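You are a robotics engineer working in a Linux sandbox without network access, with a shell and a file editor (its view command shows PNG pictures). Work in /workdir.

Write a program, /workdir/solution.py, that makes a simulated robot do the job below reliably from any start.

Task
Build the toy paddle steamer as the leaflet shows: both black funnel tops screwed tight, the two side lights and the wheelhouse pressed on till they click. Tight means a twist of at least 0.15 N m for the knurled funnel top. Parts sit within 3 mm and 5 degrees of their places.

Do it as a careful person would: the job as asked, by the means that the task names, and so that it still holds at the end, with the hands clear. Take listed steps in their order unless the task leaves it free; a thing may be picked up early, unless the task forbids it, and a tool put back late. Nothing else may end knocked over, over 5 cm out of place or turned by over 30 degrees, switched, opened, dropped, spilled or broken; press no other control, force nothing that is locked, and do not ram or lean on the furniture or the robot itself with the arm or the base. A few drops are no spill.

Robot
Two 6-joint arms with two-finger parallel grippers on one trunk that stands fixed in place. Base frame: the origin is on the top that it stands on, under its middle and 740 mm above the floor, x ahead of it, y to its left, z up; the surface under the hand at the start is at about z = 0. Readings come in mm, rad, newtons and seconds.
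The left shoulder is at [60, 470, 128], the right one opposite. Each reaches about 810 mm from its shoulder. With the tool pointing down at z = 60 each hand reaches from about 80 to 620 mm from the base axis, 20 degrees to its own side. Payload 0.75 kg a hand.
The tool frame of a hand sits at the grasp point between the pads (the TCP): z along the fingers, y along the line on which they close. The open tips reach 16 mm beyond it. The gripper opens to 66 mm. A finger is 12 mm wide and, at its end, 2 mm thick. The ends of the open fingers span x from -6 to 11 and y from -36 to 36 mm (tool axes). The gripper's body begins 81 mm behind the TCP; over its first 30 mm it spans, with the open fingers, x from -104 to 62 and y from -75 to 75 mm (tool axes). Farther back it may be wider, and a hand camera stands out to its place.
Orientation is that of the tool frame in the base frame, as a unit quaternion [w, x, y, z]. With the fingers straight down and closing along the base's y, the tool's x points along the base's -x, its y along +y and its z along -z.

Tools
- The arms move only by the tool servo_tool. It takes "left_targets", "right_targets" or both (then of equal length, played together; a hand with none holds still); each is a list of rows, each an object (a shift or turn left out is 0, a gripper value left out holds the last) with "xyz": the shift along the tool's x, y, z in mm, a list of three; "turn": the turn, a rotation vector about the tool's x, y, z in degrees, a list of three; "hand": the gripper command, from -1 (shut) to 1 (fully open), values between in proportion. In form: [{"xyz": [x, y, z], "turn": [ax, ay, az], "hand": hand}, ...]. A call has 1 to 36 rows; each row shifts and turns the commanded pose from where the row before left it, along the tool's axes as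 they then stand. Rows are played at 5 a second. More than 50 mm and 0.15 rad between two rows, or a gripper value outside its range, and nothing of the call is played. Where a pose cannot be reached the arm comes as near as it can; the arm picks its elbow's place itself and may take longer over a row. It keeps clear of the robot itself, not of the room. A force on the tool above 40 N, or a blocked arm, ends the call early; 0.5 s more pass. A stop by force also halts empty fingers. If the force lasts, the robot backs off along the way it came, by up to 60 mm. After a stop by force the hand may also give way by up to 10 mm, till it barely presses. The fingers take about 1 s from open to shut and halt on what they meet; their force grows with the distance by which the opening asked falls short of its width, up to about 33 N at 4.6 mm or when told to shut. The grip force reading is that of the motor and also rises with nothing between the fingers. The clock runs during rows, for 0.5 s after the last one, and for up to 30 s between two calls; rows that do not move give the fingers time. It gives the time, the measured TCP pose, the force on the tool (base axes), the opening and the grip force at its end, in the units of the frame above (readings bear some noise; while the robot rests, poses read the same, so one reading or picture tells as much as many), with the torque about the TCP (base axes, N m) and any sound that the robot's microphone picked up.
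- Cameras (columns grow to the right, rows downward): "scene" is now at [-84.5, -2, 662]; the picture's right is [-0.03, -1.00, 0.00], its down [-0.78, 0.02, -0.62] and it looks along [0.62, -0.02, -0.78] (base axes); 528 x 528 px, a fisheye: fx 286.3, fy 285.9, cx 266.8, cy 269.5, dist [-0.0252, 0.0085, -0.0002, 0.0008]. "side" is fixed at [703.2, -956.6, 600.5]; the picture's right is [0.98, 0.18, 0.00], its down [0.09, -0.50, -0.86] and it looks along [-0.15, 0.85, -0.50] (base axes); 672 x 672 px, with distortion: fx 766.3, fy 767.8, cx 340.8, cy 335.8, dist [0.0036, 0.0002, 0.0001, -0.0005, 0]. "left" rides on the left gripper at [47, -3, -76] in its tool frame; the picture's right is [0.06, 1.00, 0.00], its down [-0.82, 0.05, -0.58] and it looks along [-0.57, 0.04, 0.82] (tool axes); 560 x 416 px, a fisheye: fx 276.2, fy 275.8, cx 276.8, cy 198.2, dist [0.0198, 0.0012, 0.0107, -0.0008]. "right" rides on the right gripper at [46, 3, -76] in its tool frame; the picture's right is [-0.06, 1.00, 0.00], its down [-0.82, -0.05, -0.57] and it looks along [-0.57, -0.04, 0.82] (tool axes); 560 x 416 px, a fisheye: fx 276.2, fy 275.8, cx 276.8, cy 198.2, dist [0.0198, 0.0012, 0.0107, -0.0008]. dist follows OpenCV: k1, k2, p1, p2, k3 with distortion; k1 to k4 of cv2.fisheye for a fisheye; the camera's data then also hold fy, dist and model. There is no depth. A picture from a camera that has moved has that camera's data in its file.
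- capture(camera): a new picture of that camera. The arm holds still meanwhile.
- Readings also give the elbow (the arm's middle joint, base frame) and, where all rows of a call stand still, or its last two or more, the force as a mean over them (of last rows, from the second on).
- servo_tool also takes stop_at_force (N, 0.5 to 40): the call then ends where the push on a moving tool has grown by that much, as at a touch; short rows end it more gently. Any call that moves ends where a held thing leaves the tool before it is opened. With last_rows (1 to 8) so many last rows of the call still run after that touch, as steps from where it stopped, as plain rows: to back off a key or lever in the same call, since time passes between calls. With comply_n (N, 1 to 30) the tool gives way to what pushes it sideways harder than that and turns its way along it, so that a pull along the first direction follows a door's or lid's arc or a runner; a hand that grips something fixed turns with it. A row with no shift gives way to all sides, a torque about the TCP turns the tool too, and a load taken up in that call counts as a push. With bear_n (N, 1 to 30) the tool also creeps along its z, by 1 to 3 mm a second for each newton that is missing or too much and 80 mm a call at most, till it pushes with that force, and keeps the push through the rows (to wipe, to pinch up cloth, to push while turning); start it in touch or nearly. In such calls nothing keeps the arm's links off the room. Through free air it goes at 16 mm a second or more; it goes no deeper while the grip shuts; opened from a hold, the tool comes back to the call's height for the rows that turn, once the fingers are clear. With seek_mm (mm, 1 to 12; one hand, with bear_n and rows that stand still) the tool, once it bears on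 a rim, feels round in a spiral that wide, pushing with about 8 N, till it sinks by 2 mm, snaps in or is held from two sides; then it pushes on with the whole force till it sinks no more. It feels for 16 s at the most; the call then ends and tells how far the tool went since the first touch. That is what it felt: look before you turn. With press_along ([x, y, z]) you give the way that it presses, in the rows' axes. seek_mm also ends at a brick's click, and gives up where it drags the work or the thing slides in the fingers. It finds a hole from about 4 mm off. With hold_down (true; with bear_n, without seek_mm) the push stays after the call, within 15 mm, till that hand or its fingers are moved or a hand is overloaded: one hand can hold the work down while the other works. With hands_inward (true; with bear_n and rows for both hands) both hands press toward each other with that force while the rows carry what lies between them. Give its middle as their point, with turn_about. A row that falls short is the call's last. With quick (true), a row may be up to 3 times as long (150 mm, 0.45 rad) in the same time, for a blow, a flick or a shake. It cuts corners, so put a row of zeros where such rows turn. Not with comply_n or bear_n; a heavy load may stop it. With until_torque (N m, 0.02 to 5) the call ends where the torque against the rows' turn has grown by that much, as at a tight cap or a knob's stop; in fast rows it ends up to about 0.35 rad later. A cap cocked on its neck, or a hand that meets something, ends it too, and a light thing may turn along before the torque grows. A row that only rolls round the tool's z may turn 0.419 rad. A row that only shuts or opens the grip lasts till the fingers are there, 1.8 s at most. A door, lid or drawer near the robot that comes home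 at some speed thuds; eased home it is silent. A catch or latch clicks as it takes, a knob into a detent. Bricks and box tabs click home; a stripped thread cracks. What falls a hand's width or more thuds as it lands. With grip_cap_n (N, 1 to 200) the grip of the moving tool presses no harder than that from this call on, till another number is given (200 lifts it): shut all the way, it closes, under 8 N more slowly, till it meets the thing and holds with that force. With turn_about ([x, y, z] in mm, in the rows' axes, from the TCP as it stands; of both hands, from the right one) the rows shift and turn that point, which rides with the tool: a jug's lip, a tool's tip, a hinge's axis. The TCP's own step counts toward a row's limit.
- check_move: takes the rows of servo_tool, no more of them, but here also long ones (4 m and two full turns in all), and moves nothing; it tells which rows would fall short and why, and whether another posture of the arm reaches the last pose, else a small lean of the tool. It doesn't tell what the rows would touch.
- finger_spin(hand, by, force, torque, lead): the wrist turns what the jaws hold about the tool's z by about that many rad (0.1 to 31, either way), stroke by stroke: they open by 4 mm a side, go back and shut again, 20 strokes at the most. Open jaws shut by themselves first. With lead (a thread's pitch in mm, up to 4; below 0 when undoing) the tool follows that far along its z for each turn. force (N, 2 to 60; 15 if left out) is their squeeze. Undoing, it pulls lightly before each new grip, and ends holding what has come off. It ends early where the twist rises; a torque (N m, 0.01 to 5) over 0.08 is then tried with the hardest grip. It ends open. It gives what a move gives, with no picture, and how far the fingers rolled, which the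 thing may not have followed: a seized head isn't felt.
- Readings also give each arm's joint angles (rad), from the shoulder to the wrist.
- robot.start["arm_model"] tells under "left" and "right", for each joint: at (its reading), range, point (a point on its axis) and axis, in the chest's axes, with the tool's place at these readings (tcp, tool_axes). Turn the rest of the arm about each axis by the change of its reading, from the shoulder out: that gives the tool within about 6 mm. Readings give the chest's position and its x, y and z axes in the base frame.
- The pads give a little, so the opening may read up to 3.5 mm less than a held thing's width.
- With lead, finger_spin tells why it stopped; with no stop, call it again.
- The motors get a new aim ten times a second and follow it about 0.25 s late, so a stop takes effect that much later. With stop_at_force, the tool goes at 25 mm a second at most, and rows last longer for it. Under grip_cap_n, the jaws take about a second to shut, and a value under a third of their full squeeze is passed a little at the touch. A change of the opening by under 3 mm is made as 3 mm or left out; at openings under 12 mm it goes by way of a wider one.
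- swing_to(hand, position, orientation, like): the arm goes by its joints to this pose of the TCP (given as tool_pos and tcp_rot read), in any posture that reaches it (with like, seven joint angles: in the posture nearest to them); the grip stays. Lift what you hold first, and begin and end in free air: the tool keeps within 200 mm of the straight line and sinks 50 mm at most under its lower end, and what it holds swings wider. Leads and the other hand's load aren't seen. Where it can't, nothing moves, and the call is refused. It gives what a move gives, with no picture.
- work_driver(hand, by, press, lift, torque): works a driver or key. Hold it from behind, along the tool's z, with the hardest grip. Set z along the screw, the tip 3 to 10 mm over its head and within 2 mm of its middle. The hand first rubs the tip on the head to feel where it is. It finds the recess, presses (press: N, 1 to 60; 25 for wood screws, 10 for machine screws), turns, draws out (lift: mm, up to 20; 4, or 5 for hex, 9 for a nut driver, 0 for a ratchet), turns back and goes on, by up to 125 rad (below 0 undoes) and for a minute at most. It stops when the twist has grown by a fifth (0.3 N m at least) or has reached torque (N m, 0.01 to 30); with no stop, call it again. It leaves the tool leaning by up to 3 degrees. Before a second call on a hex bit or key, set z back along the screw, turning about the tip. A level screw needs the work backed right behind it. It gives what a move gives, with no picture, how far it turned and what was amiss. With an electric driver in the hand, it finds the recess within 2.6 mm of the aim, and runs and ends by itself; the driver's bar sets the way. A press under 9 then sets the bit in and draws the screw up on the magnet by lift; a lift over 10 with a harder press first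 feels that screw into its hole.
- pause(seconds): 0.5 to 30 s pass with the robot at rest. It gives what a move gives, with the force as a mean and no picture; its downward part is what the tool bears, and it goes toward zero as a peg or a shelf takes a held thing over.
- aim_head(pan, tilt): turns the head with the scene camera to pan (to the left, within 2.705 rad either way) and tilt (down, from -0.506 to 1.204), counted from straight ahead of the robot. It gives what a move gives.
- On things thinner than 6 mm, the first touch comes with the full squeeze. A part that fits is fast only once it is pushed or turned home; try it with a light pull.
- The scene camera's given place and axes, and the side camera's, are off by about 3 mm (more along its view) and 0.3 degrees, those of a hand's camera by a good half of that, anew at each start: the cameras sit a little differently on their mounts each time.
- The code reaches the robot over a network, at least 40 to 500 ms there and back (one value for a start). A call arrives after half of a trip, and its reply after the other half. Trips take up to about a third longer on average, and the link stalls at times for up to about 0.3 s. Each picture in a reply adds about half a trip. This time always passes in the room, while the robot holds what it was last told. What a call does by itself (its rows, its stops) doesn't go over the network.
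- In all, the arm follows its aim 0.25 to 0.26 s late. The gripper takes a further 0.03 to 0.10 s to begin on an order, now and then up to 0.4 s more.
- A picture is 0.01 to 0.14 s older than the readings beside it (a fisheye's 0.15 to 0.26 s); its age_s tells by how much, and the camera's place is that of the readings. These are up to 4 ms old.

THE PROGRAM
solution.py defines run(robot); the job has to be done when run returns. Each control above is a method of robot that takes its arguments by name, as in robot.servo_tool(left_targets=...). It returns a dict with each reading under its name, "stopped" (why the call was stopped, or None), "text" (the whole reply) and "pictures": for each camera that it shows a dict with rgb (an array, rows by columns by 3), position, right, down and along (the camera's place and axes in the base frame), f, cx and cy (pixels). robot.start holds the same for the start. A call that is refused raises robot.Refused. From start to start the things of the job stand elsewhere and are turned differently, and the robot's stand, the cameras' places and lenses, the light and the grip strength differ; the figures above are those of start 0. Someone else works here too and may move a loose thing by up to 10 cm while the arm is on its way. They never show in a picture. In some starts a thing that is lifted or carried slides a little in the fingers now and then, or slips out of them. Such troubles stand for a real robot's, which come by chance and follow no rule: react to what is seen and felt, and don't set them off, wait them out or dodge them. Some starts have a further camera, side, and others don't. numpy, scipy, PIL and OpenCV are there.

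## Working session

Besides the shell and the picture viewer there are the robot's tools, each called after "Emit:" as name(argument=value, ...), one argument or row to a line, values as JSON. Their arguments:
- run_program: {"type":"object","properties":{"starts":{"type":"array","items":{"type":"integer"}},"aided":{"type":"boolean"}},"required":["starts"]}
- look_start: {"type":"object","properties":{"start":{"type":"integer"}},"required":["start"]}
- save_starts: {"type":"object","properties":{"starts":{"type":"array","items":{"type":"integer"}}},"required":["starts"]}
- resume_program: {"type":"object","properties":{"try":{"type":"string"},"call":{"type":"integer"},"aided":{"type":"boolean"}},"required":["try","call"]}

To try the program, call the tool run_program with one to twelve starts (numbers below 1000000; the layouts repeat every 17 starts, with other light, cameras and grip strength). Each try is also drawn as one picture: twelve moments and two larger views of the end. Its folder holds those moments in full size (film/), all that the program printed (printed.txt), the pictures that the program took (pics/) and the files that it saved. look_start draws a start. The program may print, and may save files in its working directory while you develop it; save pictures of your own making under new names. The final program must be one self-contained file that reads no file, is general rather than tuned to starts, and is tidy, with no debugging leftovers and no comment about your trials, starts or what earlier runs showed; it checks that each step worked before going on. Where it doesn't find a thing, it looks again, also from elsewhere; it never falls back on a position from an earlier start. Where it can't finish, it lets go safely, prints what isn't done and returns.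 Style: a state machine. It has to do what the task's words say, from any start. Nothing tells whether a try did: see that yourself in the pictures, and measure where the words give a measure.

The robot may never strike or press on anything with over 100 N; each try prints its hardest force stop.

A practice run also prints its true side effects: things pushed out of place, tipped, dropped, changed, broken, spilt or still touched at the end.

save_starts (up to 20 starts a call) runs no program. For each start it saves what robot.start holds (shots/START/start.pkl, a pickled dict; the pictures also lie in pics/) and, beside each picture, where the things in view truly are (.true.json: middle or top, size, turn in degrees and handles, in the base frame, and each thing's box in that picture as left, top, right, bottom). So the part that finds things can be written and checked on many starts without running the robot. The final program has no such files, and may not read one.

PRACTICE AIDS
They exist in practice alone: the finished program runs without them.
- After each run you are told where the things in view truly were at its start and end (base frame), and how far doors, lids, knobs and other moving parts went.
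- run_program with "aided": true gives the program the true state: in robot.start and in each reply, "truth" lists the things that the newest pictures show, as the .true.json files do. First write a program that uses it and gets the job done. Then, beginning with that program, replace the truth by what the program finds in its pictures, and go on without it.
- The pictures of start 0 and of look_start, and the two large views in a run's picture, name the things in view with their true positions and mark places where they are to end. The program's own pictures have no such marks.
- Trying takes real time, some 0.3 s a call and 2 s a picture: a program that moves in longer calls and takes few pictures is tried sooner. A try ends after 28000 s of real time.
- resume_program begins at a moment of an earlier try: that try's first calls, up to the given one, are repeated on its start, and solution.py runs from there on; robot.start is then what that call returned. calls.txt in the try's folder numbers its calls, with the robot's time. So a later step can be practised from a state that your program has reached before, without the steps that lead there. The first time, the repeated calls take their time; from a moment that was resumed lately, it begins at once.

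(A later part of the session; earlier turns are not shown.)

```bash
cd /workdir; cat src/m_job.py
```

```text
# ---------------------------------------------------------------------------
# The job: a state machine whose states are methods, each returning the next
# ---------------------------------------------------------------------------

HEAD_AIMS = [(0, 0.85), (0.45, 0.8), (-0.45, 0.8), (0, 1.1)]
MOST_TRIES, MOST_SETBACKS = 10, 40
PECKS = [(0, 0), (0, 0), (1, 0), (-1, 0), (0, 0.8), (0, -0.8), (2, 0), (-2, 0), (0, 0)]


class Job:
    def __init__(self, robot):
        self.robot = robot
        self.world = World(robot.start)
        self.planner = Planner(self.world)
        self.drives = {arm: Drive(robot, self.world, arm) for arm in self.world.arms}
        self.todo = list(STEPS)
        self.tries = self.tows = self.setbacks = 0
        self.carry = self.course = None
        self.eyes = []

    def run(self, state):
        while state:
            try:
                state = state()
            except Setback:
                state = self.recover

    @property
    def step(self):
        return self.todo[0]

    @property
    def part(self):
        return self.world.things[self.step.part]

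    @property
    def arm(self):
        return self.carry.arm

    @property
    def drive(self):
        return self.drives[self.arm]

    # Moving and looking

    def go(self, arm, goal, opening=None):
        """Takes an arm to a posture, after parking the other one."""
        if goal is not PARKED:
            self.park(self.world.other(arm))
        path = self.planner.path(arm, goal, max(arm.width, opening or 0))
        if path is None:
            raise NoPath("no free path")
        self.drives[arm].travel(path, opening)

    def park(self, arm):
        if norm(arm.q - PARKED) > 0.2:
            self.go(arm, PARKED)

    def go_to(self, arm, T, opening=None):
        self.go(arm, arm.angles(T), opening)

    def look(self, arm):
        self.drives[arm].call("pause", seconds=0.5)
        view = self.world.view(arm.name, self.robot.capture(camera=arm.name)["pictures"][arm.name])
        view.take_stock(arm)
        return view

    def look_at(self, point, distance):
        """Looks at a point with an empty hand, from somewhere else than the last times."""
        arm, T = self.planner.viewpoint(point, distance, self.eyes)
        if arm is None:
            return None
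        self.eyes.append((T @ arm.camera.local)[:3, 3])
        try:
            self.go_to(arm, T, FULL_OPENING)
        except NoPath:
            return None
        return self.look(arm)

    def look_around(self):
        """Parks the arms, and looks from the head for the hull and the furniture."""
        world = self.world
        wanted = [thing for thing in world.things.values() if thing.kind in FURNITURE + (HULL,)]
        for arm in world.arms:
            self.park(arm)
        drive = self.drives[world.arms[0]]
        for pan, tilt in HEAD_AIMS:
            drive.call("aim_head", pan=pan, tilt=tilt)
            drive.call("pause", seconds=0.5)
            view = world.view("scene", self.robot.capture(camera="scene")["pictures"]["scene"])
            view.follow_all(wanted)
            world.hull.found = view.saw(world.hull)
            view.discover(wanted)
            if not world.hull.found and world.hull.pose()[:3, 3].any():
                view.hunt(world.hull)
            if all(thing.found for thing in wanted):
                break

    def search(self, wanted):
        """Looks over the table, nearest first to where the things should be, till they are all found."""
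        world = self.world
        x, y = grid(np.arange(230, 680, 110), np.arange(-680, 681, 170))
        spots = np.c_[x, y, np.full(len(x), 10.0)]
        spots = spots[gaps([thing.placed() for thing in world.known() if thing.kind in (EASEL, BIN)], spots, 0) > 15]
        visited = np.zeros((0, 3))
        for _ in range(40):
            missing = [thing for thing in wanted if not thing.found]
            if not missing:
                break
            likely = world.likely_place(missing[0])
            choices = np.vstack([likely, spots])
            visits = (np.linalg.norm(choices[:, None] - visited, axis=2) < 50).sum(1)
            visited = np.vstack([visited, choices[(np.linalg.norm(choices - likely, axis=1) + 90 * visits ** 2).argmin()]])
            self.look_at(visited[-1], 170 + 0.8 * missing[0].kind.shape.radius)

    # States

    def survey(self):
        """Lifts the hands aside, and finds everything on the table."""
        for arm, drive in self.drives.items():
            path = densely([arm.q, arm.q + 0.3 * LIFT, PARKED + 0.15 * LIFT, PARKED], 45)[1:]
            drive.travel(np.minimum(path, HIGHEST), FULL_OPENING)
            drive.fix_aim()
        self.look_around()
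        if not self.world.things["easel"].found:
            return self.finish
        self.search([thing for thing in self.world.things.values() if thing.kind not in FURNITURE])
        return self.choose

    def choose(self):
        """Takes up the leaflet's next step, moving the hull first if it lies badly."""
        world = self.world
        if not self.todo or self.tries >= MOST_TRIES:
            return self.finish
        self.tries += 1
        self.planner.restless = np.clip(self.tries - 3, 0, 3)
        if not world.hull.found:
            self.look_around()
        self.search([world.hull, self.part])
        if not (world.hull.found and self.part.found):
            return self.finish
        if self.tows < 3:
            self.course = Harbour(world).course(self.todo)
            if self.course is not None:
                return self.tow
        return self.inspect

    def tow(self):
        """Carries the hull along its course, just off the table."""
        hull = self.world.hull
        self.tows += 1
        carry, course = Harbour(self.world).towing(self.planner, self.course)
        if carry is None:
            return self.inspect
        self.carry, self.tries = carry, self.tries - 1
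        arm, drive = self.arm, self.drive
        self.grasp()
        hold = inverse(arm.tool.pose()) @ hull.pose()
        hull.put(arm.tool, hold, sigmas(1, 0.01))
        tools = course @ inverse(hold)
        try:
            drive.slide(raised(arm.tool.pose(), TOWING_HEIGHT), 4)
            drive.settle(raised(tools[0], TOWING_HEIGHT), 2, tries=2)
            drive.travel(densely([arm.q, *arm.angles(raised(tools[1:], TOWING_HEIGHT))], 14)[1:])
            drive.settle(raised(tools[-1], 6), 2, tries=2)
        finally:
            lowered = raised(arm.tool.pose(), -2 - hull.pose()[2, 3])
            hull.put(None, station_poses(station(hull.pose())), sigmas((6, 6, 0.3), (0.003, 0.003, 0.1)))
            drive.slide(lowered, 3, free=False)
        self.let_go()
        self.look(arm)
        return self.choose

    def inspect(self):
        """Has a good look at the part, and plans how to carry it."""
        part = self.part
        view = self.look_at(apply(part.pose(), part.kind.shape.centre), 120 + 0.7 * part.kind.shape.radius)
        if view and part.found:
            view.reconsider(part)
        if not (view and view.saw(part)):
            part.found = part.found and self.tries % 3 != 0
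            return self.choose
        self.carry = self.planner.carry(self.step)
        return self.take if self.carry else self.choose

    def grasp(self):
        """Closes the hand on the thing to be carried, if it is still where it was."""
        arm, drive, carry, thing = self.arm, self.drive, self.carry, self.carry.thing
        planned = thing.pose() @ carry.grip
        self.go_to(arm, backed(planned, thing.kind.hover), FULL_OPENING)
        seen = self.look(arm).saw(thing)
        twist = difference(thing.pose() @ carry.grip, planned)
        if not seen or norm(twist[:3]) > 12 or norm(twist[3:]) > 0.2:
            raise Setback("the thing is not where it was")
        target = thing.pose() @ carry.grip
        drive.slide(backed(target, 18), opening=opened(carry.width, SPARE_TO_TAKE))
        drive.settle(backed(target, 18), 1.5)
        drive.slide(target, 5)
        drive.settle(target, 0.9, tries=4)
        if drive.miss(target, TIP) > 3.5:
            raise Setback("the hand does not get to the thing")
        drive.fingers(0)
        if abs(arm.width + 1.5 - carry.width) > 4.5:
            raise Setback("the fingers did not close on the thing")

    def take(self):
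        """Picks the part up."""
        arm, part = self.arm, self.part
        rise = self.planner.rise(part)
        self.grasp()
        hold = inverse(arm.tool.pose()) @ part.pose()
        pinch = apply(hold @ self.carry.grip, TIP)
        part.put(arm.tool, pose((0, -pinch[1], 0)) @ hold, sigmas((1, 0.4, 1), 0.025))
        arm.held = part
        self.drive.slide(raised(arm.tool.pose(), rise))
        self.check_hold(1)
        return self.insert if self.carry.stop is None else self.set_down

    def bring(self, goals, rise, care=0):
        """Carries the held part to hang over one of its goals, and returns that goal's pose and tilt."""
        arm = self.arm
        for goal, tilt in self.planner.placings(arm, goals, rise, care):
            with suppress(NoPath):
                self.go_to(arm, raised(goal @ tilt, rise) @ inverse(arm.held.local))
                return goal, tilt
        raise Setback("the part cannot be placed with this grip")

    def check_hold(self, doubt):
        """Looks at the held part, which may have slid down or swung round in the fingers."""
        arm, part = self.arm, self.arm.held
        if arm.width < self.carry.width - 6:
            raise Setback("the part has left the fingers")
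        part.loosen(doubt * sigmas((0.3, 0.1, 0.3), (0.005, 0.03, 0.005)))
        part.loosen(doubt * sigmas((0, 0, 0.6), 0), arm.tool.pose()[:3, :3].T)
        return self.look(arm)

    def let_go(self):
        arm = self.arm
        self.drive.fingers(opened(arm.width + 1.5, SPARE_TO_LEAVE))
        arm.held = None
        self.drive.slide(backed(arm.tool.pose(), self.carry.thing.kind.hover), 7)

    def set_down(self):
        """Sets the part down on the table, to take it again with a better grip."""
        arm, part = self.arm, self.part
        stops = [(stop, 2 * RESTAGING_COST) for stop in self.planner.stops(part)]
        stops += [(self.carry.stop, 0)] * (self.carry.stop is not None)
        goal, tilt = self.bring([(stop, tilt, cost + extra) for stop, cost in stops
                                 for tilt, extra in part.kind.landings(stop)], 25)
        self.check_hold(1)
        tool = goal @ tilt @ inverse(part.local)
        self.drive.slide(raised(tool, 5))
        self.drive.settle(raised(tool, 5), 1.5, tries=2)
        self.drive.slide(raised(tool, -1.5), 3, free=False)
        part.put(None, goal, resting_sigmas(part.kind, goal, 3))
        self.let_go()
        self.look(arm)
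        return self.choose

    def insert(self):
        """Lowers the part to its seat; where it lands on a rim, it is lifted and tried a little to one side."""
        drive, step = self.drive, self.step
        seat = self.world.seat(step)
        goals = [(raised(seat, drop), UPRIGHT, drop / 8) for drop in sorted({0, step.drop / 2, step.drop})]
        goal, _ = self.bring(goals, step.slide + 14, step.care)
        self.drop = goal[2, 3] - seat[2, 3]
        self.fit = inverse(seat) @ raised(goal, -self.drop)
        end = step.slide - 3 if step.fastening else self.drop
        rim = step.slide
        for number, peck in enumerate(PECKS):
            self.line_up(rim, peck, 0.3 if number else 1)
            if self.lower(rim, end):
                return {PRESSED: self.press, SCREWED: self.screw}.get(step.fastening, self.release)
            rim = min(self.height(), step.slide)
            drive.slide(raised(self.arm.tool.pose(), rim + 6 - self.height()), free=False)
        raise Setback("the part does not go in")

    def tool_at(self, height):
        """The tool's pose with the held part so far above its seat."""
        return raised(self.world.seat(self.step) @ self.fit, height) @ inverse(self.part.local)

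    def height(self):
        return self.part.pose()[2, 3] - self.world.seat(self.step)[2, 3]

    def find_boat(self):
        """Swings a large part aside for a look at the boat that it hides."""
        over = self.tool_at(self.step.slide + 14)
        self.drive.slide(over)
        self.drive.slide(self.planner.peek(self.arm, over), 12)
        seen = self.look(self.arm).saw(self.world.hull)
        self.drive.slide(over, 12)
        return seen

    def line_up(self, rim, peck, doubt):
        """Looks and corrects, till the part hangs just over the rim that it has to pass.

        A peck shifts it along the line of sight, where the camera tells least, and across it.
        """
        drive, hull, hidden = self.drive, self.world.hull, self.part.kind.large
        seen = hidden and (rim < self.step.slide - 6 or self.find_boat())
        for _ in range(4):
            seen = self.check_hold(doubt).saw(hull) or hidden and seen
            foot, doubt = self.part.local[:3, 3], 0.3
            if not seen or drive.miss(self.tool_at(self.height()), foot) > 25:
                raise Setback("the boat is not where it was")
            if drive.miss(self.tool_at(rim + 6), foot) < 2.5:
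                break
            drive.settle(self.tool_at(max(rim + 6, self.height() - 15)), 1.5, foot, 2)
            drive.settle(self.tool_at(rim + 6), 1.5, foot, 3)
        sight = heading((self.part.pose() - self.arm.camera.pose())[:3, 3])
        target = pose(apply(turn(2, sight), (*peck, 0))) @ self.tool_at(rim + 2.5)
        drive.slide(target)
        drive.settle(target, 0.5, foot)
        if drive.miss(target, foot) > 3:
            raise Setback("the hand does not get to the seat")

    def lower(self, rim, end):
        """Follows the part down to a height; False if it sticks on the way."""
        drive = self.drive
        wanted = max(rim - 5, end - 1.5)
        drive.slide(raised(self.arm.tool.pose(), wanted - self.height()), 3, free=False)
        while True:
            if self.height() > max(wanted + 3, end + 1.5):
                drive.push(self.part.pose()[:3, 3], 5)
            if self.height() > max(wanted + 3, end + 1.5):
                return False
            if self.height() < end + 1.5:
                return True
            wanted = max(end - 1.5, self.height() - np.clip(10 * drive.give(), 6, 20))
            drive.slide(self.tool_at(wanted), 5, free=False)

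    def press(self):
        """Presses the part on, harder and harder, till it clicks."""
        drive = self.drive
        drive.heard = ""
        for force in (6, 11, 16, 20, 24, 28, 32, 35):
            drive.push(self.part.pose()[:3, 3], force)
            clicked = "snap" in drive.heard or "click" in drive.heard
            if clicked or norm((self.part.pose() - self.world.seat(self.step))[:2, 3]) > 5:
                break
        drive.push(self.part.pose()[:3, 3], 1)
        if not clicked:
            raise Setback("the part does not click")
        return self.release

    def screw(self):
        return self.release

    def release(self):
        """Lets go of the part at its seat."""
        step = self.step
        self.part.put(self.world.things[step.base], step.seat @ self.fit,
                      sigmas(0.3, 0.003) if step.fastening else sigmas((1, 1, 3), 0.025))
        self.world.hull.loosen(sigmas((2, 2, 0), (0, 0, 0.02)))
        self.let_go()
        return self.verify

    def verify(self):
        """Looks whether the part sits right; if it does not, it counts as a loose thing again."""
        world, part, step = self.world, self.part, self.step
        view = self.look(self.arm)
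        for _ in range(3):
            if step.fastening or view and view.saw(part) and view.saw(world.hull) and world.seated(step):
                part.put(part.parent, step.seat @ self.fit, sigmas((0.4, 0.4, 0.3), 0.004))
                self.todo.pop(0)
                self.tries = self.tows = 0
                self.eyes = []
                return self.choose
            part.loosen(sigmas((1, 1, 3), 0.03))
            view = self.look_at(apply(part.pose(), part.kind.shape.centre), 110 + 0.5 * part.kind.shape.radius)
        part.put(None, part.pose(), sigmas(2, 0.03))
        part.found = bool(view and view.saw(part))
        return self.choose

    def recover(self):
        """Gets the hand clear after a setback; a part that it still holds is tried again, or else set down."""
        self.setbacks += 1
        if self.setbacks > MOST_SETBACKS:
            return self.finish
        if self.carry is None:
            return self.choose
        world, arm, part = self.world, self.arm, self.arm.held
        if part and arm.width < self.carry.width - 6:
            part.put(None, part.pose(), 0)
            part.found, arm.held = False, None
        if arm.held is None:
            if arm.width < FULL_OPENING - 1:
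                self.let_go()
            return self.choose
        self.tries += 1
        self.drive.slide(raised(arm.tool.pose(), self.planner.rise(part)), 5)
        if not self.look(arm).saw(world.hull):
            self.look_around()
        return self.insert if self.carry.stop is None and self.tries % 3 and world.hull.found else self.set_down

    def finish(self):
        """Sets down what is still held, takes the hands away, and tells what is left undone."""
        if self.carry and self.arm.held:
            with suppress(Setback):
                self.set_down()
        for arm in self.world.arms:
            with suppress(Setback):
                self.park(arm)
        if self.todo:
            print("Not done:", ", ".join(step.part for step in self.todo))


def run(robot):
    job = Job(robot)
    job.run(job.survey)
```

```bash
cd /workdir; cat src/l_drive.py src/j_plan.py
```

```text
# ---------------------------------------------------------------------------
# Moving an arm whose joints sag and stick
# ---------------------------------------------------------------------------

MOST_ROWS = 36


class Setback(Exception):
    """Something did not go as planned; the job takes stock and tries again."""


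class NoPath(Setback):
    pass


def play(q):
    """How far each joint may stay behind its aim before it moves; more where it bears more."""
    reach = np.linalg.norm(chain(q)[6][..., :2, 3], axis=-1)
    return (np.multiply.outer(np.maximum(reach - 300, 0), [0, 0.0275, 0.013, 0, 0, 0]) + [5.7, 6, 4.5, 1.5, 1.5, 2.5]) / 1000


def sag(q):
    """How far the aim has to lead the joints for the arm's own weight."""
    return play(q) * [0, -1, -1, 0, 0, 0] + [0, -0.007, -0.0045, 0, 0.001, 0]


def rows_through(aims):
    """Rows for servo_tool that lead through joint angles, split where they would be too long."""
    poses = chain(aims)[6]
    rows = []
    for k, move in enumerate(inverse(poses[:-1]) @ poses[1:]):
        count = 1 + int(max(norm(move[:3, 3]) / 47, norm(rotvec(move[:3, :3])) / 0.14))
        part = chain(np.linspace(aims[k], aims[k + 1], count + 1))[6]
        rows += [{"xyz": T[:3, 3].tolist(), "turn": np.degrees(rotvec(T[:3, :3])).tolist()}
                 for T in inverse(part[:-1]) @ part[1:]]
    return rows


class Drive:
    """Commands one arm. A joint follows its aim with a bias, and with some play on each change of direction."""

    def __init__(self, robot, world, arm):
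        self.robot, self.world, self.arm = robot, world, arm
        self.aim, self.bias, self.edge = arm.q, np.zeros(6), np.zeros(6)
        self.heard = ""

    def call(self, control, **arguments):
        try:
            reply = getattr(self.robot, control)(**arguments)
        except self.robot.Refused as refusal:
            raise Setback(str(refusal))
        for arm in self.world.arms:
            arm.note(reply)
        self.heard += str(reply.get("heard", ""))
        return reply

    def servo(self, rows, **options):
        """Plays rows; the aim is lost where they are stopped or fall short."""
        for first in range(0, len(rows), MOST_ROWS):
            reply = self.call("servo_tool", **{self.arm.name + "_targets": rows[first:first + MOST_ROWS]}, **options)
            if reply["stopped"] or "out of reach" in reply["text"]:
                self.fix_aim()
                if reply["stopped"] or len(rows) > 4:
                    raise Setback(reply["stopped"] or "out of reach")

    def command(self, aims, opening=None, **options):
        rows = rows_through(np.vstack([self.aim, aims]))
        if opening is not None:
            rows[0]["hand"] = 2 * float(opening) / FULL_OPENING - 1
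        self.aim = aims[-1]
        self.servo(rows, **options)

    def fingers(self, opening):
        self.servo([{"hand": 2 * float(opening) / FULL_OPENING - 1}])

    def lead(self, q):
        return q + sag(q) + self.bias + self.edge * play(q)

    def learn_bias(self, gain):
        error = self.aim - self.lead(self.arm.q)
        if np.abs(error).max() > 0.07:
            self.fix_aim()
        else:
            self.bias = np.clip(self.bias + gain * error, -0.02, 0.02)

    def fix_aim(self):
        """Sets the arm's aim outright, to stay where it is; rows only ever shift the aim."""
        self.aim, self.edge = self.arm.q, np.zeros(6)
        aim = self.lead(self.arm.q)
        T = self.arm.shoulder @ chain(aim)[6]
        x, y, z, w = Rotation.from_matrix(T[:3, :3]).as_quat().tolist()
        with suppress(Setback):
            self.call("swing_to", hand=self.arm.name, position=T[:3, 3].tolist(), orientation=[w, x, y, z],
                      like=self.arm.readings)
            self.aim = aim

    def travel(self, path, opening=None):
        """Goes through free air along postures, one for each row."""
        moves = np.diff(np.vstack([self.arm.q, path]), axis=0)
        edges = np.clip(moves / 0.02, -0.7, 0.7)
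        self.edge = edges[-1]
        self.command(path + sag(path) + self.bias + edges * play(path), opening)
        self.learn_bias(0.3)

    def slide(self, T, pace=8.0, opening=None, free=True, **options):
        """Moves the tool in a straight line to a pose, by so many mm a row, as far as the arm reaches."""
        arm = self.arm
        start = arm.tool.pose()
        twist = difference(T, start)
        shares = np.linspace(0, 1, 2 + int(max(norm(twist[:3]), 100 * norm(twist[3:])) / pace))[1:]
        path = arm.angles(nudged(start, np.outer(shares, twist)))
        able = (arm.leeway(path) > min(arm.leeway(arm.q), 0) - 0.05) & (np.abs(path - arm.q).max(1) < 1.5)
        path = path[np.logical_and.accumulate(able)] if able[0] else arm.q[None]
        change = path[-1] - arm.q
        self.edge = np.where(np.abs(change) > 0.2 * play(arm.q), np.sign(change), self.edge)
        self.command(self.lead(path), opening, **options)
        if free:
            self.learn_bias(0.5)

    def miss(self, T, point):
        """How far a point that rides with the tool is from its place at a pose; sideways counts most."""
        now = self.arm.tool.pose()
        off = apply(T, point) - apply(now, point)
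        return max(norm(off[:2]), abs(off[2]) / 3, 35 * norm(difference(T, now)[3:]))

    def settle(self, T, tolerance, point=TIP, tries=6):
        """Corrects the tool's pose till it is within a tolerance; the wrist alone makes the finest moves."""
        arm = self.arm
        for attempt in range(tries):
            if self.miss(T, point) < tolerance * (1 + 0.12 * attempt):
                break
            now = arm.tool.pose()
            off = apply(T, point) - apply(now, point)
            wrist = self.jacobian(apply(now, point))[:, 3:5]
            turns = np.linalg.solve(wrist[:2].T @ wrist[:2] + 400 * np.eye(2), wrist[:2].T @ off[:2])
            twist = wrist @ turns
            rest = max(norm(off[:2] - twist[:2]), abs(off[2] - twist[2]) / 3,
                       35 * norm(difference(T, now)[3:] - twist[3:]))
            if rest < 0.85 * tolerance:
                self.command((self.aim + np.r_[0, 0, 0, turns, 0])[None])
            else:
                self.slide(T)

    def jacobian(self, point):
        """How each joint moves a point that rides with the tool."""
        arm = self.arm
        frames = [pose(-point) @ arm.base.local @ T for T in chain(arm.q + arm.joints.offset)]
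        return joint_twists(frames)

    def give(self):
        """By how many mm the tool yields to one newton from below."""
        return (self.jacobian(self.arm.tool.pose()[:3, 3])[2] ** 2 / STIFFNESS).sum()

    def push(self, point, force, rows=2):
        """Leans straight down on a point of whatever the hand touches, by aiming each joint past its place."""
        q = self.arm.q
        strain = -force * self.jacobian(point)[2] / STIFFNESS
        self.edge = np.where(np.abs(strain) > 0.2 * play(q), np.sign(strain), 0)
        self.command(np.linspace(self.aim, self.lead(q) + strain, rows + 1)[1:])


# ---------------------------------------------------------------------------
# Planning: postures, paths, grips and places to set things down
# ---------------------------------------------------------------------------

HAND_RADII = BALLS[:, 3] + np.interp(-BALLS[:, 2], (-5, 80), (0, 4))
BODY_RADII = np.r_[HAND_RADII, LINK_RADII]
PARKED = solve(pose((300, 0, 110)) @ DOWN)
LIFT, DRAW_IN = np.array([0, -1, 0, 0, 1, 0]), np.array([0, -1, 1, 0, 0, 0])
ASCENTS, DETOURS = (0, 35, 70, 110, 160), np.array([(0, 0), (0.15, 0), (0, 0.35), (0.2, 0.5), (0.4, 0.8)])
SPARE_TO_TAKE, SPARE_TO_LEAVE = 10.0, 8.0
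WORST_COST, RESTAGING_COST = 9.0, 3.5


def opened(width, spare):
    return np.minimum(width + spare, FULL_OPENING)


def awkwardness(arm, q, care=0):
    """How little the arm likes these postures; infinite where it cannot take them.

    Work that needs care is best done upright, with no load on the soft roll joint of the forearm.
    """
    lean = np.arccos(np.clip(-chain(q + arm.joints.offset)[6][..., 2, 2], -1, 1))
    cost = ((np.maximum(0.8 - q[..., 2], 0) / 0.25) ** 2 + (0.6 + care) * q[..., 3] ** 2 + (q[..., 5] / 3) ** 2
            + (np.maximum(0.7 - q[..., 4], 0) / 0.3) ** 2 + (np.maximum(q[..., 4] - 1.9, 0) / 0.15) ** 2
            + (np.maximum(np.abs(q[..., 5]) - 2.6, 0) / 0.2) ** 2 + (1.8 + care / 2) * lean ** 2)
    return np.where(arm.leeway(q) > 0, cost, np.inf)


def crowding(gap):
    """The cost of the gaps that the balls of a hand leave; they may graze, but not cut in."""
    graze = np.maximum(0.8 - gap.min(-1), 0)
    return np.where(graze < 2, np.minimum(0.25 * np.exp(-np.maximum(gap, 0) / 2.5).sum(-1), 4) + 3 * graze, np.inf)


def densely(corners, spacing=7.0):
    """Postures along straight lines between the corners, about so many mm apart."""
    legs = [np.linspace(a, b, 2 + int(norm((b - a) * (600, 600, 400, 250, 250, 120)) / spacing))[1:]
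            for a, b in zip(corners, corners[1:])]
    return np.vstack([corners[0]] + legs)


def ascent(arm, q, height):
    """Postures that raise the tool straight up, and lean it outward where the arm would not reach."""
    T = arm.frames(q)[2]
    axis = unit(np.cross(T[:3, 3] - arm.shoulder[:3, 3], UP))
    heights, leans = np.meshgrid(np.linspace(0, height, 1 + int(np.ceil(height / 15))), np.arange(0, 1, 0.02), indexing="ij")
    options = arm.angles(nudged(T, np.concatenate([heights[..., None] * UP, leans[..., None] * axis], -1)))
    able = options[..., 2] > min(0.7, q[2]) - 0.01
    postures = options[np.arange(len(options)), able.argmax(1)]
    return np.vstack([q, postures[(arm.leeway(postures) > 0) & able.any(1)]])


class Carry:
    """How to take a thing, and where to set it down on the way if it cannot go straight to its seat."""

    def __init__(self, arm, thing, costs, onward, stop=None):
        total = costs + onward
        same, number = np.unravel_index(total.argmin(), total.shape)
        self.arm, self.thing, self.stop, self.cost = arm, thing, stop, total.min()
        self.grip, self.width = thing.kind.same[same] @ thing.kind.grips[number], thing.kind.widths[number]


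class Planner:
    """Chooses the cheapest moves; when restless, as after a failure, it blurs the costs to find others."""

    def __init__(self, world):
        self.world = world
        self.restless, self.random = 0, np.random.default_rng(0)

    def balls(self, arm, q, opening):
        return np.concatenate([apply(arm.frames(q)[2], hand_centres(opening)), arm.link_centres(q)], -2)

    def gaps(self, centres, radii, placed, most=12.0):
        return np.minimum(gaps(placed, centres, radii, most), centres[..., 2] - radii)

    def rate(self, arm, stages, widths, spare, placed, care=0):
        """The cost of each of many moves through the stages; they grip at the first, and look from the last."""
        q = arm.angles(np.array(stages))
        cost = awkwardness(arm, q, care).max(0)
        able = cost < WORST_COST
        q, widths = q[:, able], np.broadcast_to(widths, cost.shape)[able]
        centres = np.concatenate([self.balls(arm, q, opened(widths, spare)), self.balls(arm, q[:1], widths)])
        cost[able] += crowding(self.gaps(centres, BODY_RADII, placed).min(0))
        sight = apply(stages[-1][able], np.linspace(arm.mount[:3, 3], TIP, 10)[:-1])
        cost[able] += 0.2 * (12 - np.maximum(gaps(placed, sight, 0, 12.0).min(-1), 0))
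        return np.where(able, cost + self.restless * self.random.random(cost.shape) ** 0.3, np.inf)

    def rate_visits(self, arm, thing, tools, widths, spare, rise, care):
        """The cost of backing off from each tool pose, and of rising from it."""
        stages = [tools, backed(tools, 20), backed(tools, thing.kind.hover), raised(tools, rise / 2), raised(tools, rise)]
        return self.rate(arm, stages, widths, spare, self.world.placed(thing), care)

    def grip_costs(self, arm, thing, T, spare, rise, care=0, tilt=np.eye(4)):
        """The costs of a thing's grips when it is at a pose, for each of its poses that look the same."""
        kind = thing.kind
        own = gaps([(kind.shape, np.eye(4))], apply(kind.grips, hand_centres(opened(kind.widths, spare))), HAND_RADII)
        tools = (T @ kind.same @ tilt)[:, None] @ kind.grips
        costs = self.rate_visits(arm, thing, tools, kind.widths, spare, rise, care)
        return costs + np.where(own.min(1) > 1, kind.dislikes / 2, np.inf)

    def rise(self, thing):
        """How far a thing has to be lifted to be clear of whatever it lies in."""
        heights = np.arange(0, 150, 5.0)
        points = apply(raised(thing.pose(), heights), thing.kind.probes)
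        near = gaps(self.world.placed(thing), points, 0).min(1) < 9
        return max(25.0, heights[near].max(initial=0) + 5)

    def seat_costs(self, arm, step):
        """The least cost of seating a step's part, for each of its grips."""
        thing, seat = self.world.things[step.part], self.world.seat(step)
        costs = np.min([self.grip_costs(arm, thing, raised(seat, drop), SPARE_TO_LEAVE, step.slide + 12 - drop, step.care).min(0)
                        + drop / 8 for drop in {0, step.drop / 2, step.drop}], 0)
        return np.where((thing.kind.grips[:, 2, 2] < -0.999) | (step.fastening != SCREWED), costs, np.inf)

    def stops(self, thing):
        """Poses in which a thing could be set down for a new grip: near either arm, and between them."""
        x, y = grid(np.arange(330, 620, 20), np.arange(-700, 701, 20))
        reach = np.array([np.hypot(x - arm.shoulder[0, 3], y - arm.shoulder[1, 3]) for arm in self.world.arms])
        way = np.hypot(x - thing.pose()[0, 3], y - thing.pose()[1, 3])
        found = []
        for rest in thing.kind.rests:
            for yaw in [0] if thing.kind.round and rest[2, 2] > 0.5 else rad(np.arange(0, 360, 45)):
                poses = pose(np.c_[x, y, 0 * x]) @ turn(2, yaw) @ rest
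                probes = thing.kind.probes[::1 + len(thing.kind.probes) // 25]
                room = gaps(self.world.placed(thing), apply(poses, probes), 0, 60.0).min(1)
                for unhandy in (*np.abs(reach - 400), reach.max(0)):
                    cost = np.where(room > 20, 0.3 * unhandy + 0.05 * way - room, np.inf)
                    found += [poses[cost.argmin()]] * bool(cost.min() < np.inf)
        return found

    def carry(self, step):
        """The first leg of the cheapest way to bring a step's part to its seat; None if there is none."""
        arms, thing = self.world.arms, self.world.things[step.part]
        here = [self.grip_costs(arm, thing, thing.pose(), SPARE_TO_TAKE, self.rise(thing)) for arm in arms]
        seat = np.array([self.seat_costs(arm, step) for arm in arms])
        options = [Carry(arm, thing, here[n], seat[n]) for n, arm in enumerate(arms)]
        if min(option.cost for option in options) > RESTAGING_COST + 1 and seat.min() < np.inf and thing.kind != MAST:
            stops = self.stops(thing)
            leaving = np.array([[np.min([self.grip_costs(arm, thing, stop, SPARE_TO_LEAVE, 25, 0, tilt).min(0) + cost
                                         for tilt, cost in thing.kind.landings(stop)], 0) for arm in arms] for stop in stops])
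            taking = np.array([[self.grip_costs(arm, thing, stop, SPARE_TO_TAKE, 25).min(0) for arm in arms] for stop in stops])
            onward = (taking + seat).min((1, 2))
            onward = np.minimum(onward, ((taking[:, None] + leaving).min((2, 3)) + onward).min(1) + RESTAGING_COST)
            options += [Carry(arm, thing, here[n], leaving[k, n] + onward[k] + RESTAGING_COST, stop)
                        for k, stop in enumerate(stops) for n, arm in enumerate(arms)]
        best = min(options, key=lambda option: option.cost)
        return best if best.cost < np.inf else None

    def placings(self, arm, goals, rise, care):
        """Of goals for the held thing, each a pose, a tilt from it and a cost, the few that suit the hand best."""
        thing = arm.held
        options = [(T @ same, tilt, cost) for T, tilt, cost in goals for same in thing.kind.same]
        poses, tilts, costs = map(np.array, zip(*options))
        costs = costs + self.rate_visits(arm, thing, poses @ tilts @ inverse(thing.local), arm.width, SPARE_TO_LEAVE, rise, care)
        return [(poses[k], tilts[k]) for k in np.argsort(costs)[:6] if costs[k] < np.inf]

    def viewpoint(self, point, distance, tried=(), arms=None):
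        """An arm and a tool pose for a clear look at a point, unlike the camera places already tried."""
        best = np.inf, None, None
        placed = self.world.placed()
        for arm in arms or self.world.arms:
            swing, lean, far = grid(rad(np.arange(-60, 61, 20)), rad(np.arange(0, 56, 9)), distance * np.array([1, 1.3]))
            azimuth = heading(point - arm.shoulder[:3, 3]) + swing
            tools = backed(pose(point) @ turn(2, azimuth) @ turn(1, -lean) @ DOWN, far)
            q = arm.angles(tools)
            eyes = (tools @ arm.camera.local)[:, :3, 3]
            cost = awkwardness(arm, q) + far / distance
            cost += np.where(self.gaps(self.balls(arm, q, FULL_OPENING), BODY_RADII, placed, 25.0).min(1) > 20, 0, np.inf)
            for eye in tried:
                cost += 4 * np.exp(-(np.linalg.norm(eyes - eye, axis=1) / 70) ** 2)
            for k in np.flatnonzero(cost < np.inf):
                sight = point - eyes[k]
                cost[k] += 3 * (Hits(placed, eyes[k], unit(sight)[None]).depth[0] < norm(sight) - 40)
            if cost.min() < best[0]:
                best = cost.min(), arm, tools[cost.argmin()]
        return best[1:]

    def peek(self, arm, over):
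        """A tool pose near one over the boat, from which the held part hides less of the boat."""
        world, thing = self.world, arm.held
        shift, spin = grid(np.arange(-80, 81, 20.0), np.arange(-0.9, 1, 0.3))
        twists = np.c_[np.outer(shift, world.hull.pose()[:3, 1]), np.outer(spin, UP)]
        stages = [nudged(over, share * twists) for share in (0.5, 1)]
        placed = world.placed(thing)
        cost = 0.3 * self.rate(arm, stages, arm.width, 0, placed) + np.abs(shift) / 150 + np.abs(spin) / 3
        room = gaps(placed, apply(np.array(stages) @ thing.local, thing.kind.probes), 0).min((0, 2))
        points = apply(inverse(stages[-1] @ arm.mount) @ world.hull.pose(), HULL.probes)
        rays = unit(points).reshape(-1, 3)
        near = [(shape, inverse(arm.camera.pose()) @ T) for shape, T in [thing.placed()] + arm.placed()[3:]]
        shown = (Hits(near, np.zeros(3), rays).body < 0) & (rays[:, 2] > 0.7) & (np.abs(rays[:, 1]) < 0.62)
        worth = (shown.reshape(len(shift), -1) / (points ** 2).sum(2)).sum(1)
        return stages[-1][np.where(room > 6, cost - np.log(worth + 1e-6), np.inf).argmin()]

    def path(self, arm, goal, opening):
        """Postures, one for each row, that take an arm and its load to a goal; slow where it is tight."""
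        world = self.world
        load = [arm.held] if arm.held else []
        placed = world.placed(*load) + world.other(arm).placed()
        floor = 40 if world.things["mast"].found else 100
        radii = np.r_[BODY_RADII, np.full(sum(len(thing.kind.probes) for thing in load), 2.0)]
        lowest = np.where(radii > 30, 0, radii + floor)
        best = -np.inf, None
        for up, down, detour in sorted(zip(*grid(ASCENTS, ASCENTS, range(len(DETOURS)))), key=lambda k: np.dot(k, (1, 1, 60))):
            up, down = (densely(ascent(arm, q, height)) for q, height in ((arm.q, up), (goal, down)))
            aside = np.clip(np.array([up[-1], down[-1]]) + DETOURS[detour] @ [LIFT, DRAW_IN], LOWEST - 0.05, HIGHEST)
            q = np.vstack([up, densely([up[-1], *aside, down[-1]]), down[::-1]])
            tools = arm.frames(q)[2]
            centres = np.concatenate([self.balls(arm, q, opening)]
                                     + [apply(tools @ thing.local, thing.kind.probes) for thing in load], 1)
            clear = gaps(placed, centres, radii, 60.0).min(1)
            gap = np.minimum(clear, (centres[..., 2] - lowest).min(1))
            steps = np.linalg.norm(np.diff(centres, axis=0), axis=2).max(1)
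            way = np.r_[0, np.cumsum(steps)]
            needed = np.minimum(18, np.minimum(gap[0] + 0.15 * way, gap[-1] + 0.15 * (way[-1] - way)) - 2.5)
            upright = np.r_[:len(up), -len(down):0]
            needed[upright] = np.minimum(needed[upright], 4)
            margin = (gap - needed).min()
            if margin > best[0] and clear.min() > min(3, clear[0], clear[-1]) - 2.5:
                best = margin, q, tools, steps / (9 + 0.6 * np.maximum(gap[1:], 0))
            if best[0] >= 0:
                break
        if best[0] < -12:
            return None
        _, q, tools, rows = best
        turns = np.linalg.norm(rotvec(tools[1:, :3, :3] @ np.swapaxes(tools[:-1, :3, :3], 1, 2)), axis=1)
        clock = np.r_[0, np.cumsum(np.maximum(rows, turns / 0.125) + 1e-6)]
        ticks = np.linspace(0, clock[-1], 2 + int(clock[-1]))[1:]
        return np.array([np.interp(ticks, clock, angles) for angles in q.T]).T
```

```bash
cd /workdir; cat src/e_parts.py src/i_world.py
```

```text
# ---------------------------------------------------------------------------
# The toy's parts (x toward the bow, z up), how they rest and how to hold them
# ---------------------------------------------------------------------------

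DOWN = turn(1, np.pi)
SPINS = turn(2, rad(np.arange(0, 360, 15)))
HALF_TURNS = turn(2, np.array([0, np.pi]))
NO_TURN = np.eye(4)[None]
PAD_MIDDLE = 3.0


class Kind:
    """A sort of thing: its shape, the patches of paint that give it away, and its grips.

    A patch is {paint: (x, z, area)}. A pinch is (x, z, width, dislike); depth is how far
    along the fingers it lies. A thing without spins is round, and with a length it can also
    be held end to end. Rough is how far the shape may be from the real one.
    """

    def __init__(self, shape, patches, pinches=(), depth=13, spins=None, rests=(), rough=0.15, length=0,
                 across=PAD_MIDDLE, hover=45.0):
        self.shape, self.patches, self.rough, self.hover = shape, patches, rough, hover
        self.large = bool(shape.radius > 65)
        self.round = spins is None and bool(pinches)
        self.same = SPINS if self.round else NO_TURN
        self.rests = [raised(T, -apply(T, shape.points)[:, 2].min()) for T in rests or [np.eye(4)]]
        self.probes = shape.points[np.unique(shape.points // 9, axis=0, return_index=True)[1]]
        if pinches:
            spins = NO_TURN if spins is None else spins
            tilts = rad(np.arange(-140, 141, 10) if self.round else np.arange(-60, 61, 10))
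            pinch, spin, tilt = grid(np.arange(len(pinches)), np.arange(len(spins)), tilts)
            x, z, self.widths, self.dislikes = np.array(pinches, float)[pinch].T
            self.grips = pose(np.c_[x, 0 * x, z]) @ spins[spin] @ turn(1, -tilt) @ DOWN
            if length:
                ends = pose((0, 0, length / 2)) @ turn(0, np.array([1, -1]) * np.pi / 2) @ DOWN
                self.grips = np.concatenate([self.grips, ends])
                self.widths, self.dislikes = np.r_[self.widths, length, length], np.r_[self.dislikes, 1, 1]
            self.grips = self.grips @ pose((-across, 0, -depth))

    def landings(self, rest):
        """Tilts from a resting pose at which a thing may be let go, with their costs; it rights itself."""
        if not self.round or rest[2, 2] < 0.5:
            return [(UPRIGHT, 0.5 * self.round)]
        radius = self.shape.high[0]
        angle = min(0.35, 0.55 * np.arctan2(radius, self.shape.centre[2]))
        return [(UPRIGHT, 0)] + [(raised(turn(1, side * angle), radius * np.sin(angle)), 0.8) for side in (-1, 1)]


UPRIGHT, LYING, INVERTED = np.eye(4), turn(1, np.pi / 2), turn(1, np.pi)
ROD_X, ROD_TOP, TRAY_FLOOR = 28, 134.5, 4
ROD_HOLES = [(-ROD_X, 0, 4.9, HOLE), (ROD_X, 0, 4.9, HOLE)]
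BOILER_HOLE = (0, 0, 14.7, HOLE)


def hull_shape():
    plan = np.array(mirrored([(-88, 50), (75, 50), (95, 48), (117, 42.7), (140, 33.1), (156, 23.3),
                              (165, 16.3), (174.8, 0)]))
    inset = np.c_[np.where(plan[:, 0] > 150, 1, -1 * (plan[:, 0] < 0)), np.sign(plan[:, 1])]
    solids = [prism(plan, 20.4, 33, BLUE, BOILER_HOLE, (57, 40, 9.3, RED), (57, -40, 9.3, GREEN)),
              prism(plan - inset, 0, 30, RED)]
    for side in (-1, 1):
        fork = (side * 28.4, side * 41.3)
        solids += [box((-144, -88), fork, (6.5, 24.5), RED), box((-144, -134.5), fork, (24.5, 37), RED),
                   box((-123, -88), fork, (24.5, 32.5), RED), rod(3.1, 33, 42, STEEL, 57, side * 40),
                   Lathe([(0, 33, STEEL), (4.55, 33, STEEL), (4.55, 123, STEEL), (4, 124, STEEL),
                          (4, ROD_TOP - 1, STEEL), (3, ROD_TOP, STEEL), (0, ROD_TOP, STEEL)], side * ROD_X, 0, 3)]
    return Shape(*solids)


def deck_shape():
    plan = mirrored([(-82.2, 29.2), (110, 29.2), (124, 27.9), (135, 23.8), (147, 16.6), (154, 9.8), (158.8, 0)])
    socket = Lathe([(0, 8, TAN), (7.6, 8, TAN), (7.6, 27.4, TAN), (4.3, 27.4, TAN), (0, 27.4, HOLE)], 139.3)
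    return Shape(prism(plan, 0, 8, TAN, BOILER_HOLE, *ROD_HOLES), socket,
                 rod(3, 8, 15.7, TAN, -69), rod(3, 8, 15.7, TAN, 108))


def tray_shape(x, y, *fittings):
    walls = [box((12 - x, x - 12), (side * y, side * (y - 3)), (1, 13.1), TEAL, spacing=7) for side in (-1, 1)]
    walls += [box((side * x, side * (x - 3)), (12 - y, y - 12), (1, 13.1), TEAL, spacing=7) for side in (-1, 1)]
    return Shape(prism(rounded(-x, x, y, 12), 0, TRAY_FLOOR, TEAL, spacing=7), *walls, *fittings)


def lathe(*profile, spacing=2.0):
    return Shape(Lathe(profile, spacing=spacing))


def flat_pinches(places, middle, z, width):
    return [(x, z, width, ((x - middle) / 45) ** 2) for x in places]


def light_kind(paint):
    shape = lathe((0, 0, HOLE), (3.5, 0, HOLE), (7.9, 0, paint), (7.9, 15, paint), (5.8, 21.7, paint),
                  (0, 22.8, paint), spacing=1.5)
    return Kind(shape, {paint: (0, 11, 300)}, [(0, 10, 16, 0)], rests=[UPRIGHT, LYING], length=22.8)


def figure_kind(paint, cap):
    shape = lathe((0, 0, paint), (9.25, 0, paint), (9.25, 14.4, paint), (7.2, 24, paint), (8, 26.5, SKIN),
                  (8, 32, SKIN), (8.4, 32.1, WHITE), (cap, 37.5, WHITE), (0, 37.5, WHITE))
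    return Kind(shape, {paint: (0, 11, 280)}, [(0, 13, 18.5, 0), (0, 33, 16.5, 1.5)], rests=[UPRIGHT, LYING])


def mast_shape():
    pole = Lathe([(0, 0, WHITE), (4, 0, WHITE), (4, 45.5, WHITE), (8.8, 45.5, BLUE), (8.8, 57.7, BLUE),
                  (4, 57.7, BLUE), (4, 99, WHITE), (3, 100, WHITE), (0, 100, WHITE)])
    flag = [(x, y, z) for x, z in ((-3, 78), (-3, 96), (-28, 87)) for y in (-0.5, 0.5)]
    return Shape(pole, Block(flag, RED, spacing=2))


HULL = Kind(hull_shape(), {BLUE: (30, 32, 20000)},
            [(x, z, 9.1, z / 80 + 3 * (x < 0)) for x in (-ROD_X, ROD_X) for z in (52, 97, 132.5)], 8, SPINS)
BOILER = Kind(lathe((0, 0, GREY), (13.8, 0, GREY), (13.8, 35.5, GREY), (10.8, 41, GREY), (6.1, 41, GREY),
                    (0, 41, ORANGE)), {ORANGE: (0, 41, 115), GREY: (0, 21, 950)}, [(0, 31, 28, 0)], rests=[UPRIGHT, LYING])
WHEEL = Kind(Shape(rod(23.2, -24.7, 24.7, YELLOW, spacing=3), rod(4.1, 24.7, 41, WHITE), rod(4.1, -41, -24.7, WHITE)),
             {YELLOW: (0, 0, 2200)}, [(0, 0, 46, 0)], depth=3, rests=[LYING], rough=0.3)
WHEEL.same = np.concatenate([SPINS, INVERTED @ SPINS])
DECK = Kind(deck_shape(), {TAN: (35, 7, 11000)}, flat_pinches(range(-60, 106, 15), 35, 3.5, 58.4), 15, HALF_TURNS)
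CABIN = Kind(Shape(prism(rounded(-46.2, 88.1, 23.2, 6), 0, 34, WHITE, BOILER_HOLE, *ROD_HOLES)),
             {WHITE: (23, 25, 6500)}, flat_pinches(range(-30, 76, 15), 25, 22, 46.4), 13, HALF_TURNS)
ROOF = Kind(Shape(prism(rounded(-52, 94.1, 28, 7.7), 0, 7.2, BLUE, *ROD_HOLES), rod(3.8, 7.2, 17.3, BLUE, 72)),
            {BLUE: (21, 6, 7500)}, flat_pinches(range(-30, 76, 15), 21, 3.0, 56), 15, HALF_TURNS)
FUNNEL = Kind(lathe((0, 0, HOLE), (5, 0, HOLE), (11.8, 0, YELLOW), (11.8, 39, YELLOW), (10.8, 40, YELLOW),
                    (5, 40, YELLOW), (0, 40, HOLE)),
              {YELLOW: (0, 20, 800)}, [(0, 24, 23.6, 0)], rests=[UPRIGHT, LYING])
TOP = Kind(lathe((0, 0, BLACK), (14.25, 0, BLACK), (14.25, 14.5, BLACK), (13.2, 15.5, BLACK), (0, 15.5, BLACK)),
           {BLACK: (0, 8, 720)}, [(0, 8, 28.5, 0)], depth=11, rests=[UPRIGHT, LYING], across=0, hover=30)
HOUSE = Kind(lathe((0, 0, PALE), (16.4, 0, PALE), (16.4, 11.7, PALE), (16.4, 21.6, BLACK), (16.4, 24.2, PALE),
                   (17.4, 24.2, RED), (17.4, 25.4, RED), (8.3, 29, RED), (0, 29.8, RED)),
             {RED: (0, 27, 780)}, [(0, 12, 32.8, 0)], rests=[UPRIGHT, LYING])
RING = Kind(lathe(*[(12.7 + 4.5 * np.sin(a), 4.5 - 4.5 * np.cos(a), ORANGE) for a in np.linspace(0, 2 * np.pi, 17)]),
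            {ORANGE: (0, 4.5, 650)}, [(0, 3.5, 34, 0)], depth=15)
MAST = Kind(mast_shape(), {BLUE: (0, 52, 250)}, [(0, 51, 17.6, 0), (0, 70, 8, 1.5)], spins=SPINS)
SMALL_TRAY = Kind(tray_shape(130.3, 100.2, rod(9, 4, 24, TEAL, -92, 60)), {TEAL: (0, 5, 42000)}, rough=3)
BIG_TRAY = Kind(tray_shape(145, 133.2), {TEAL: (0, 5, 50000)}, rough=3)
EASEL = Kind(Shape(box((0, 188), (-210, 210), (0, 2), PALE, spacing=8),
                   Block([(x + t, y, z) for x, z in ((188, 0), (44, 260)) for t in (0, 3) for y in (-210, 210)],
                         PALE, spacing=8)), {PALE: (70, 2, 55000)}, rough=3)
BIN = Kind(Shape(Block([(x, y, 0) for x, y in rounded(-119, 119, 77, 20)]
                       + [(x, y, 60) for x, y in rounded(-135, 135, 106, 25)], BLUE, spacing=8),
                 box((-115, 115), (-85, 85), (55, 72), UNSEEN, spacing=30)), {BLUE: (0, 35, 35000)}, rough=5)
TRAYS = (SMALL_TRAY, BIG_TRAY)
FURNITURE = TRAYS + (EASEL, BIN)

THINGS = {
    "hull": HULL, "big tray": BIG_TRAY, "small tray": SMALL_TRAY, "easel": EASEL, "first bin": BIN, "second bin": BIN,
    "boiler": BOILER, "paddle wheel": WHEEL, "deck": DECK, "cabin": CABIN, "roof": ROOF,
    "green light": light_kind(GREEN), "red light": light_kind(RED), "aft funnel": FUNNEL, "fore funnel": FUNNEL,
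    "aft top": TOP, "fore top": TOP, "wheelhouse": HOUSE, "sailor": figure_kind(GREEN, 6.6),
    "captain": figure_kind(BLUE, 8.3), "life ring": RING, "mast": MAST,
}


class Step:
    """One step of the leaflet: a part's seat on another, and how far it slides down to get there.

    Drop is how much of that way it may go on its own where the fingers cannot follow.
    """

    def __init__(self, part, base, place, slide, fastening=None, drop=0, axes=UPRIGHT):
        self.part, self.base, self.seat = part, base, pose(place) @ axes
        self.slide, self.fastening, self.drop = slide, fastening, drop
        self.care = 6 if fastening else 1


PRESSED, SCREWED = "pressed", "screwed"
HULL_STEPS = [
    Step("boiler", "hull", (0, 0, 20.4), 12.6, drop=8),
    Step("paddle wheel", "hull", (-128.2, 0, 29), 30, axes=turn(0, np.pi / 2)),
    Step("green light", "hull", (57, -40, 33), 9, PRESSED),
    Step("red light", "hull", (57, 40, 33), 9, PRESSED),
    Step("deck", "hull", (0, 0, 33), ROD_TOP - 33, drop=8),
    Step("cabin", "hull", (0, 0, 41), ROD_TOP - 41),
    Step("roof", "hull", (0, 0, 75), ROD_TOP - 75, drop=4),
]
TOPSIDE_STEPS = [
    Step("aft funnel", "hull", (-ROD_X, 0, 82), ROD_TOP - 82),
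    Step("fore funnel", "hull", (ROD_X, 0, 82), ROD_TOP - 82),
    Step("aft top", "hull", (-ROD_X, 0, 122), ROD_TOP - 122, SCREWED),
    Step("fore top", "hull", (ROD_X, 0, 122), ROD_TOP - 122, SCREWED),
    Step("wheelhouse", "roof", (72, 0, 7.2), 10.1, PRESSED),
    Step("sailor", "deck", (-69, 0, 8), 7.7),
    Step("captain", "deck", (108, 0, 8), 7.7),
    Step("life ring", "deck", (139.3, 0, 8), 19.4, drop=12),
    Step("mast", "deck", (139.3, 0, 8), 19.4),
]
STEPS = HULL_STEPS + TOPSIDE_STEPS


# ---------------------------------------------------------------------------
# The world as the robot knows it
# ---------------------------------------------------------------------------

class World:
    def __init__(self, start):
        self.belief = Belief()
        self.arms = [Arm(self.belief, name, start) for name in ("left", "right")]
        self.head = Frame(self.belief, sigma=sigmas(3.5, 0.006))
        self.things = {name: Thing(self.belief, name, kind) for name, kind in THINGS.items()}
        self.hull = self.things["hull"]
        self.gains = {}

    def other(self, arm):
        return self.arms[self.arms[0] is arm]

    def known(self, *left_out):
        return [thing for thing in self.things.values()
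                if thing.found and thing not in left_out and (self.hull.found or not thing.rides_on(self.hull))]

    def family(self, thing):
        """A thing and all that rides on it."""
        return [thing] + [other for other in self.things.values() if other.found and other.rides_on(thing)]

    def body(self, thing):
        return [(member.kind.shape, inverse(thing.pose()) @ member.pose()) for member in self.family(thing)]

    def placed(self, *left_out):
        return [thing.placed() for thing in self.known(*left_out)]

    def seat(self, step):
        """Where a step's part belongs, even if the part that carries it is not on the boat yet."""
        base = self.things[step.base]
        if base is self.hull or base.rides_on(self.hull):
            return base.pose() @ step.seat
        return self.seat(next(earlier for earlier in STEPS if earlier.part == step.base)) @ step.seat

    def seated(self, step):
        """Whether a step's part is where it belongs."""
        thing, seat = self.things[step.part], self.seat(step)
        twists = [difference(thing.pose(), seat @ same) for same in thing.kind.same]
        axis = min(between(thing.pose()[:3, 2], (seat @ same)[:3, 2]) for same in thing.kind.same)
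        return norm(twists[0][:3]) < 2.5 and axis < 0.07 and min(norm(twist[3:]) for twist in twists) < 0.16

    def likely_place(self, thing):
        """Where a thing was last, or else the middle of the tray for things of its size."""
        if thing.pose()[:3, 3].any():
            return np.r_[apply(thing.pose(), thing.kind.shape.centre)[:2], 15]
        tray = self.things["big tray" if thing.kind.large or thing.kind in (BOILER, WHEEL) else "small tray"]
        return np.r_[tray.pose()[:2, 3], 15] if tray.found and thing is not self.hull else np.array([500.0, 0, 15])

    def arm_shapes(self):
        return [pair for arm in self.arms for pair in arm.placed()]

    def floor(self, place):
        """The height of the table, tray or boat on which something at this place would lie."""
        trays = [thing.placed() for thing in self.known() if thing.kind in TRAYS]
        boat = [thing.placed() for thing in self.known() if thing in self.family(self.hull)]
        rays = unit(np.array([(x, y, -1000.0) for x in (-7, 0, 7) for y in (-7, 0, 7)]))
        tray, boat = (1000 - np.minimum(Hits(below, np.r_[place[:2], 1000], rays).depth, 1000) for below in (trays, boat))
        return np.median(np.maximum(np.minimum(tray, TRAY_FLOOR), boat))

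    def view(self, name, data):
        """Takes in a picture from the head's camera or a hand's."""
        picture = Picture(data)
        arm = next((arm for arm in self.arms if arm.name == name), None)
        if arm:
            arm.note_pose(picture.read_pose @ inverse(arm.mount))
            camera = arm.camera
        else:
            camera = self.head
            camera.put(None, picture.read_pose, sigmas(3.5, 0.006))
        gain, weight = self.gains.get(name, (np.ones(3), 0))
        new_gain, new_weight = picture.cast(camera.pose(), gain)
        self.gains[name] = gain + (new_gain - gain) * new_weight / (weight + new_weight), min(weight + new_weight, 8)
        picture.balance(self.gains[name][0])
        view = View(self, camera, picture)
        if arm and not arm.calibrated and arm.width > FULL_OPENING - 0.5:
            view.calibrate(arm)
        return view
```

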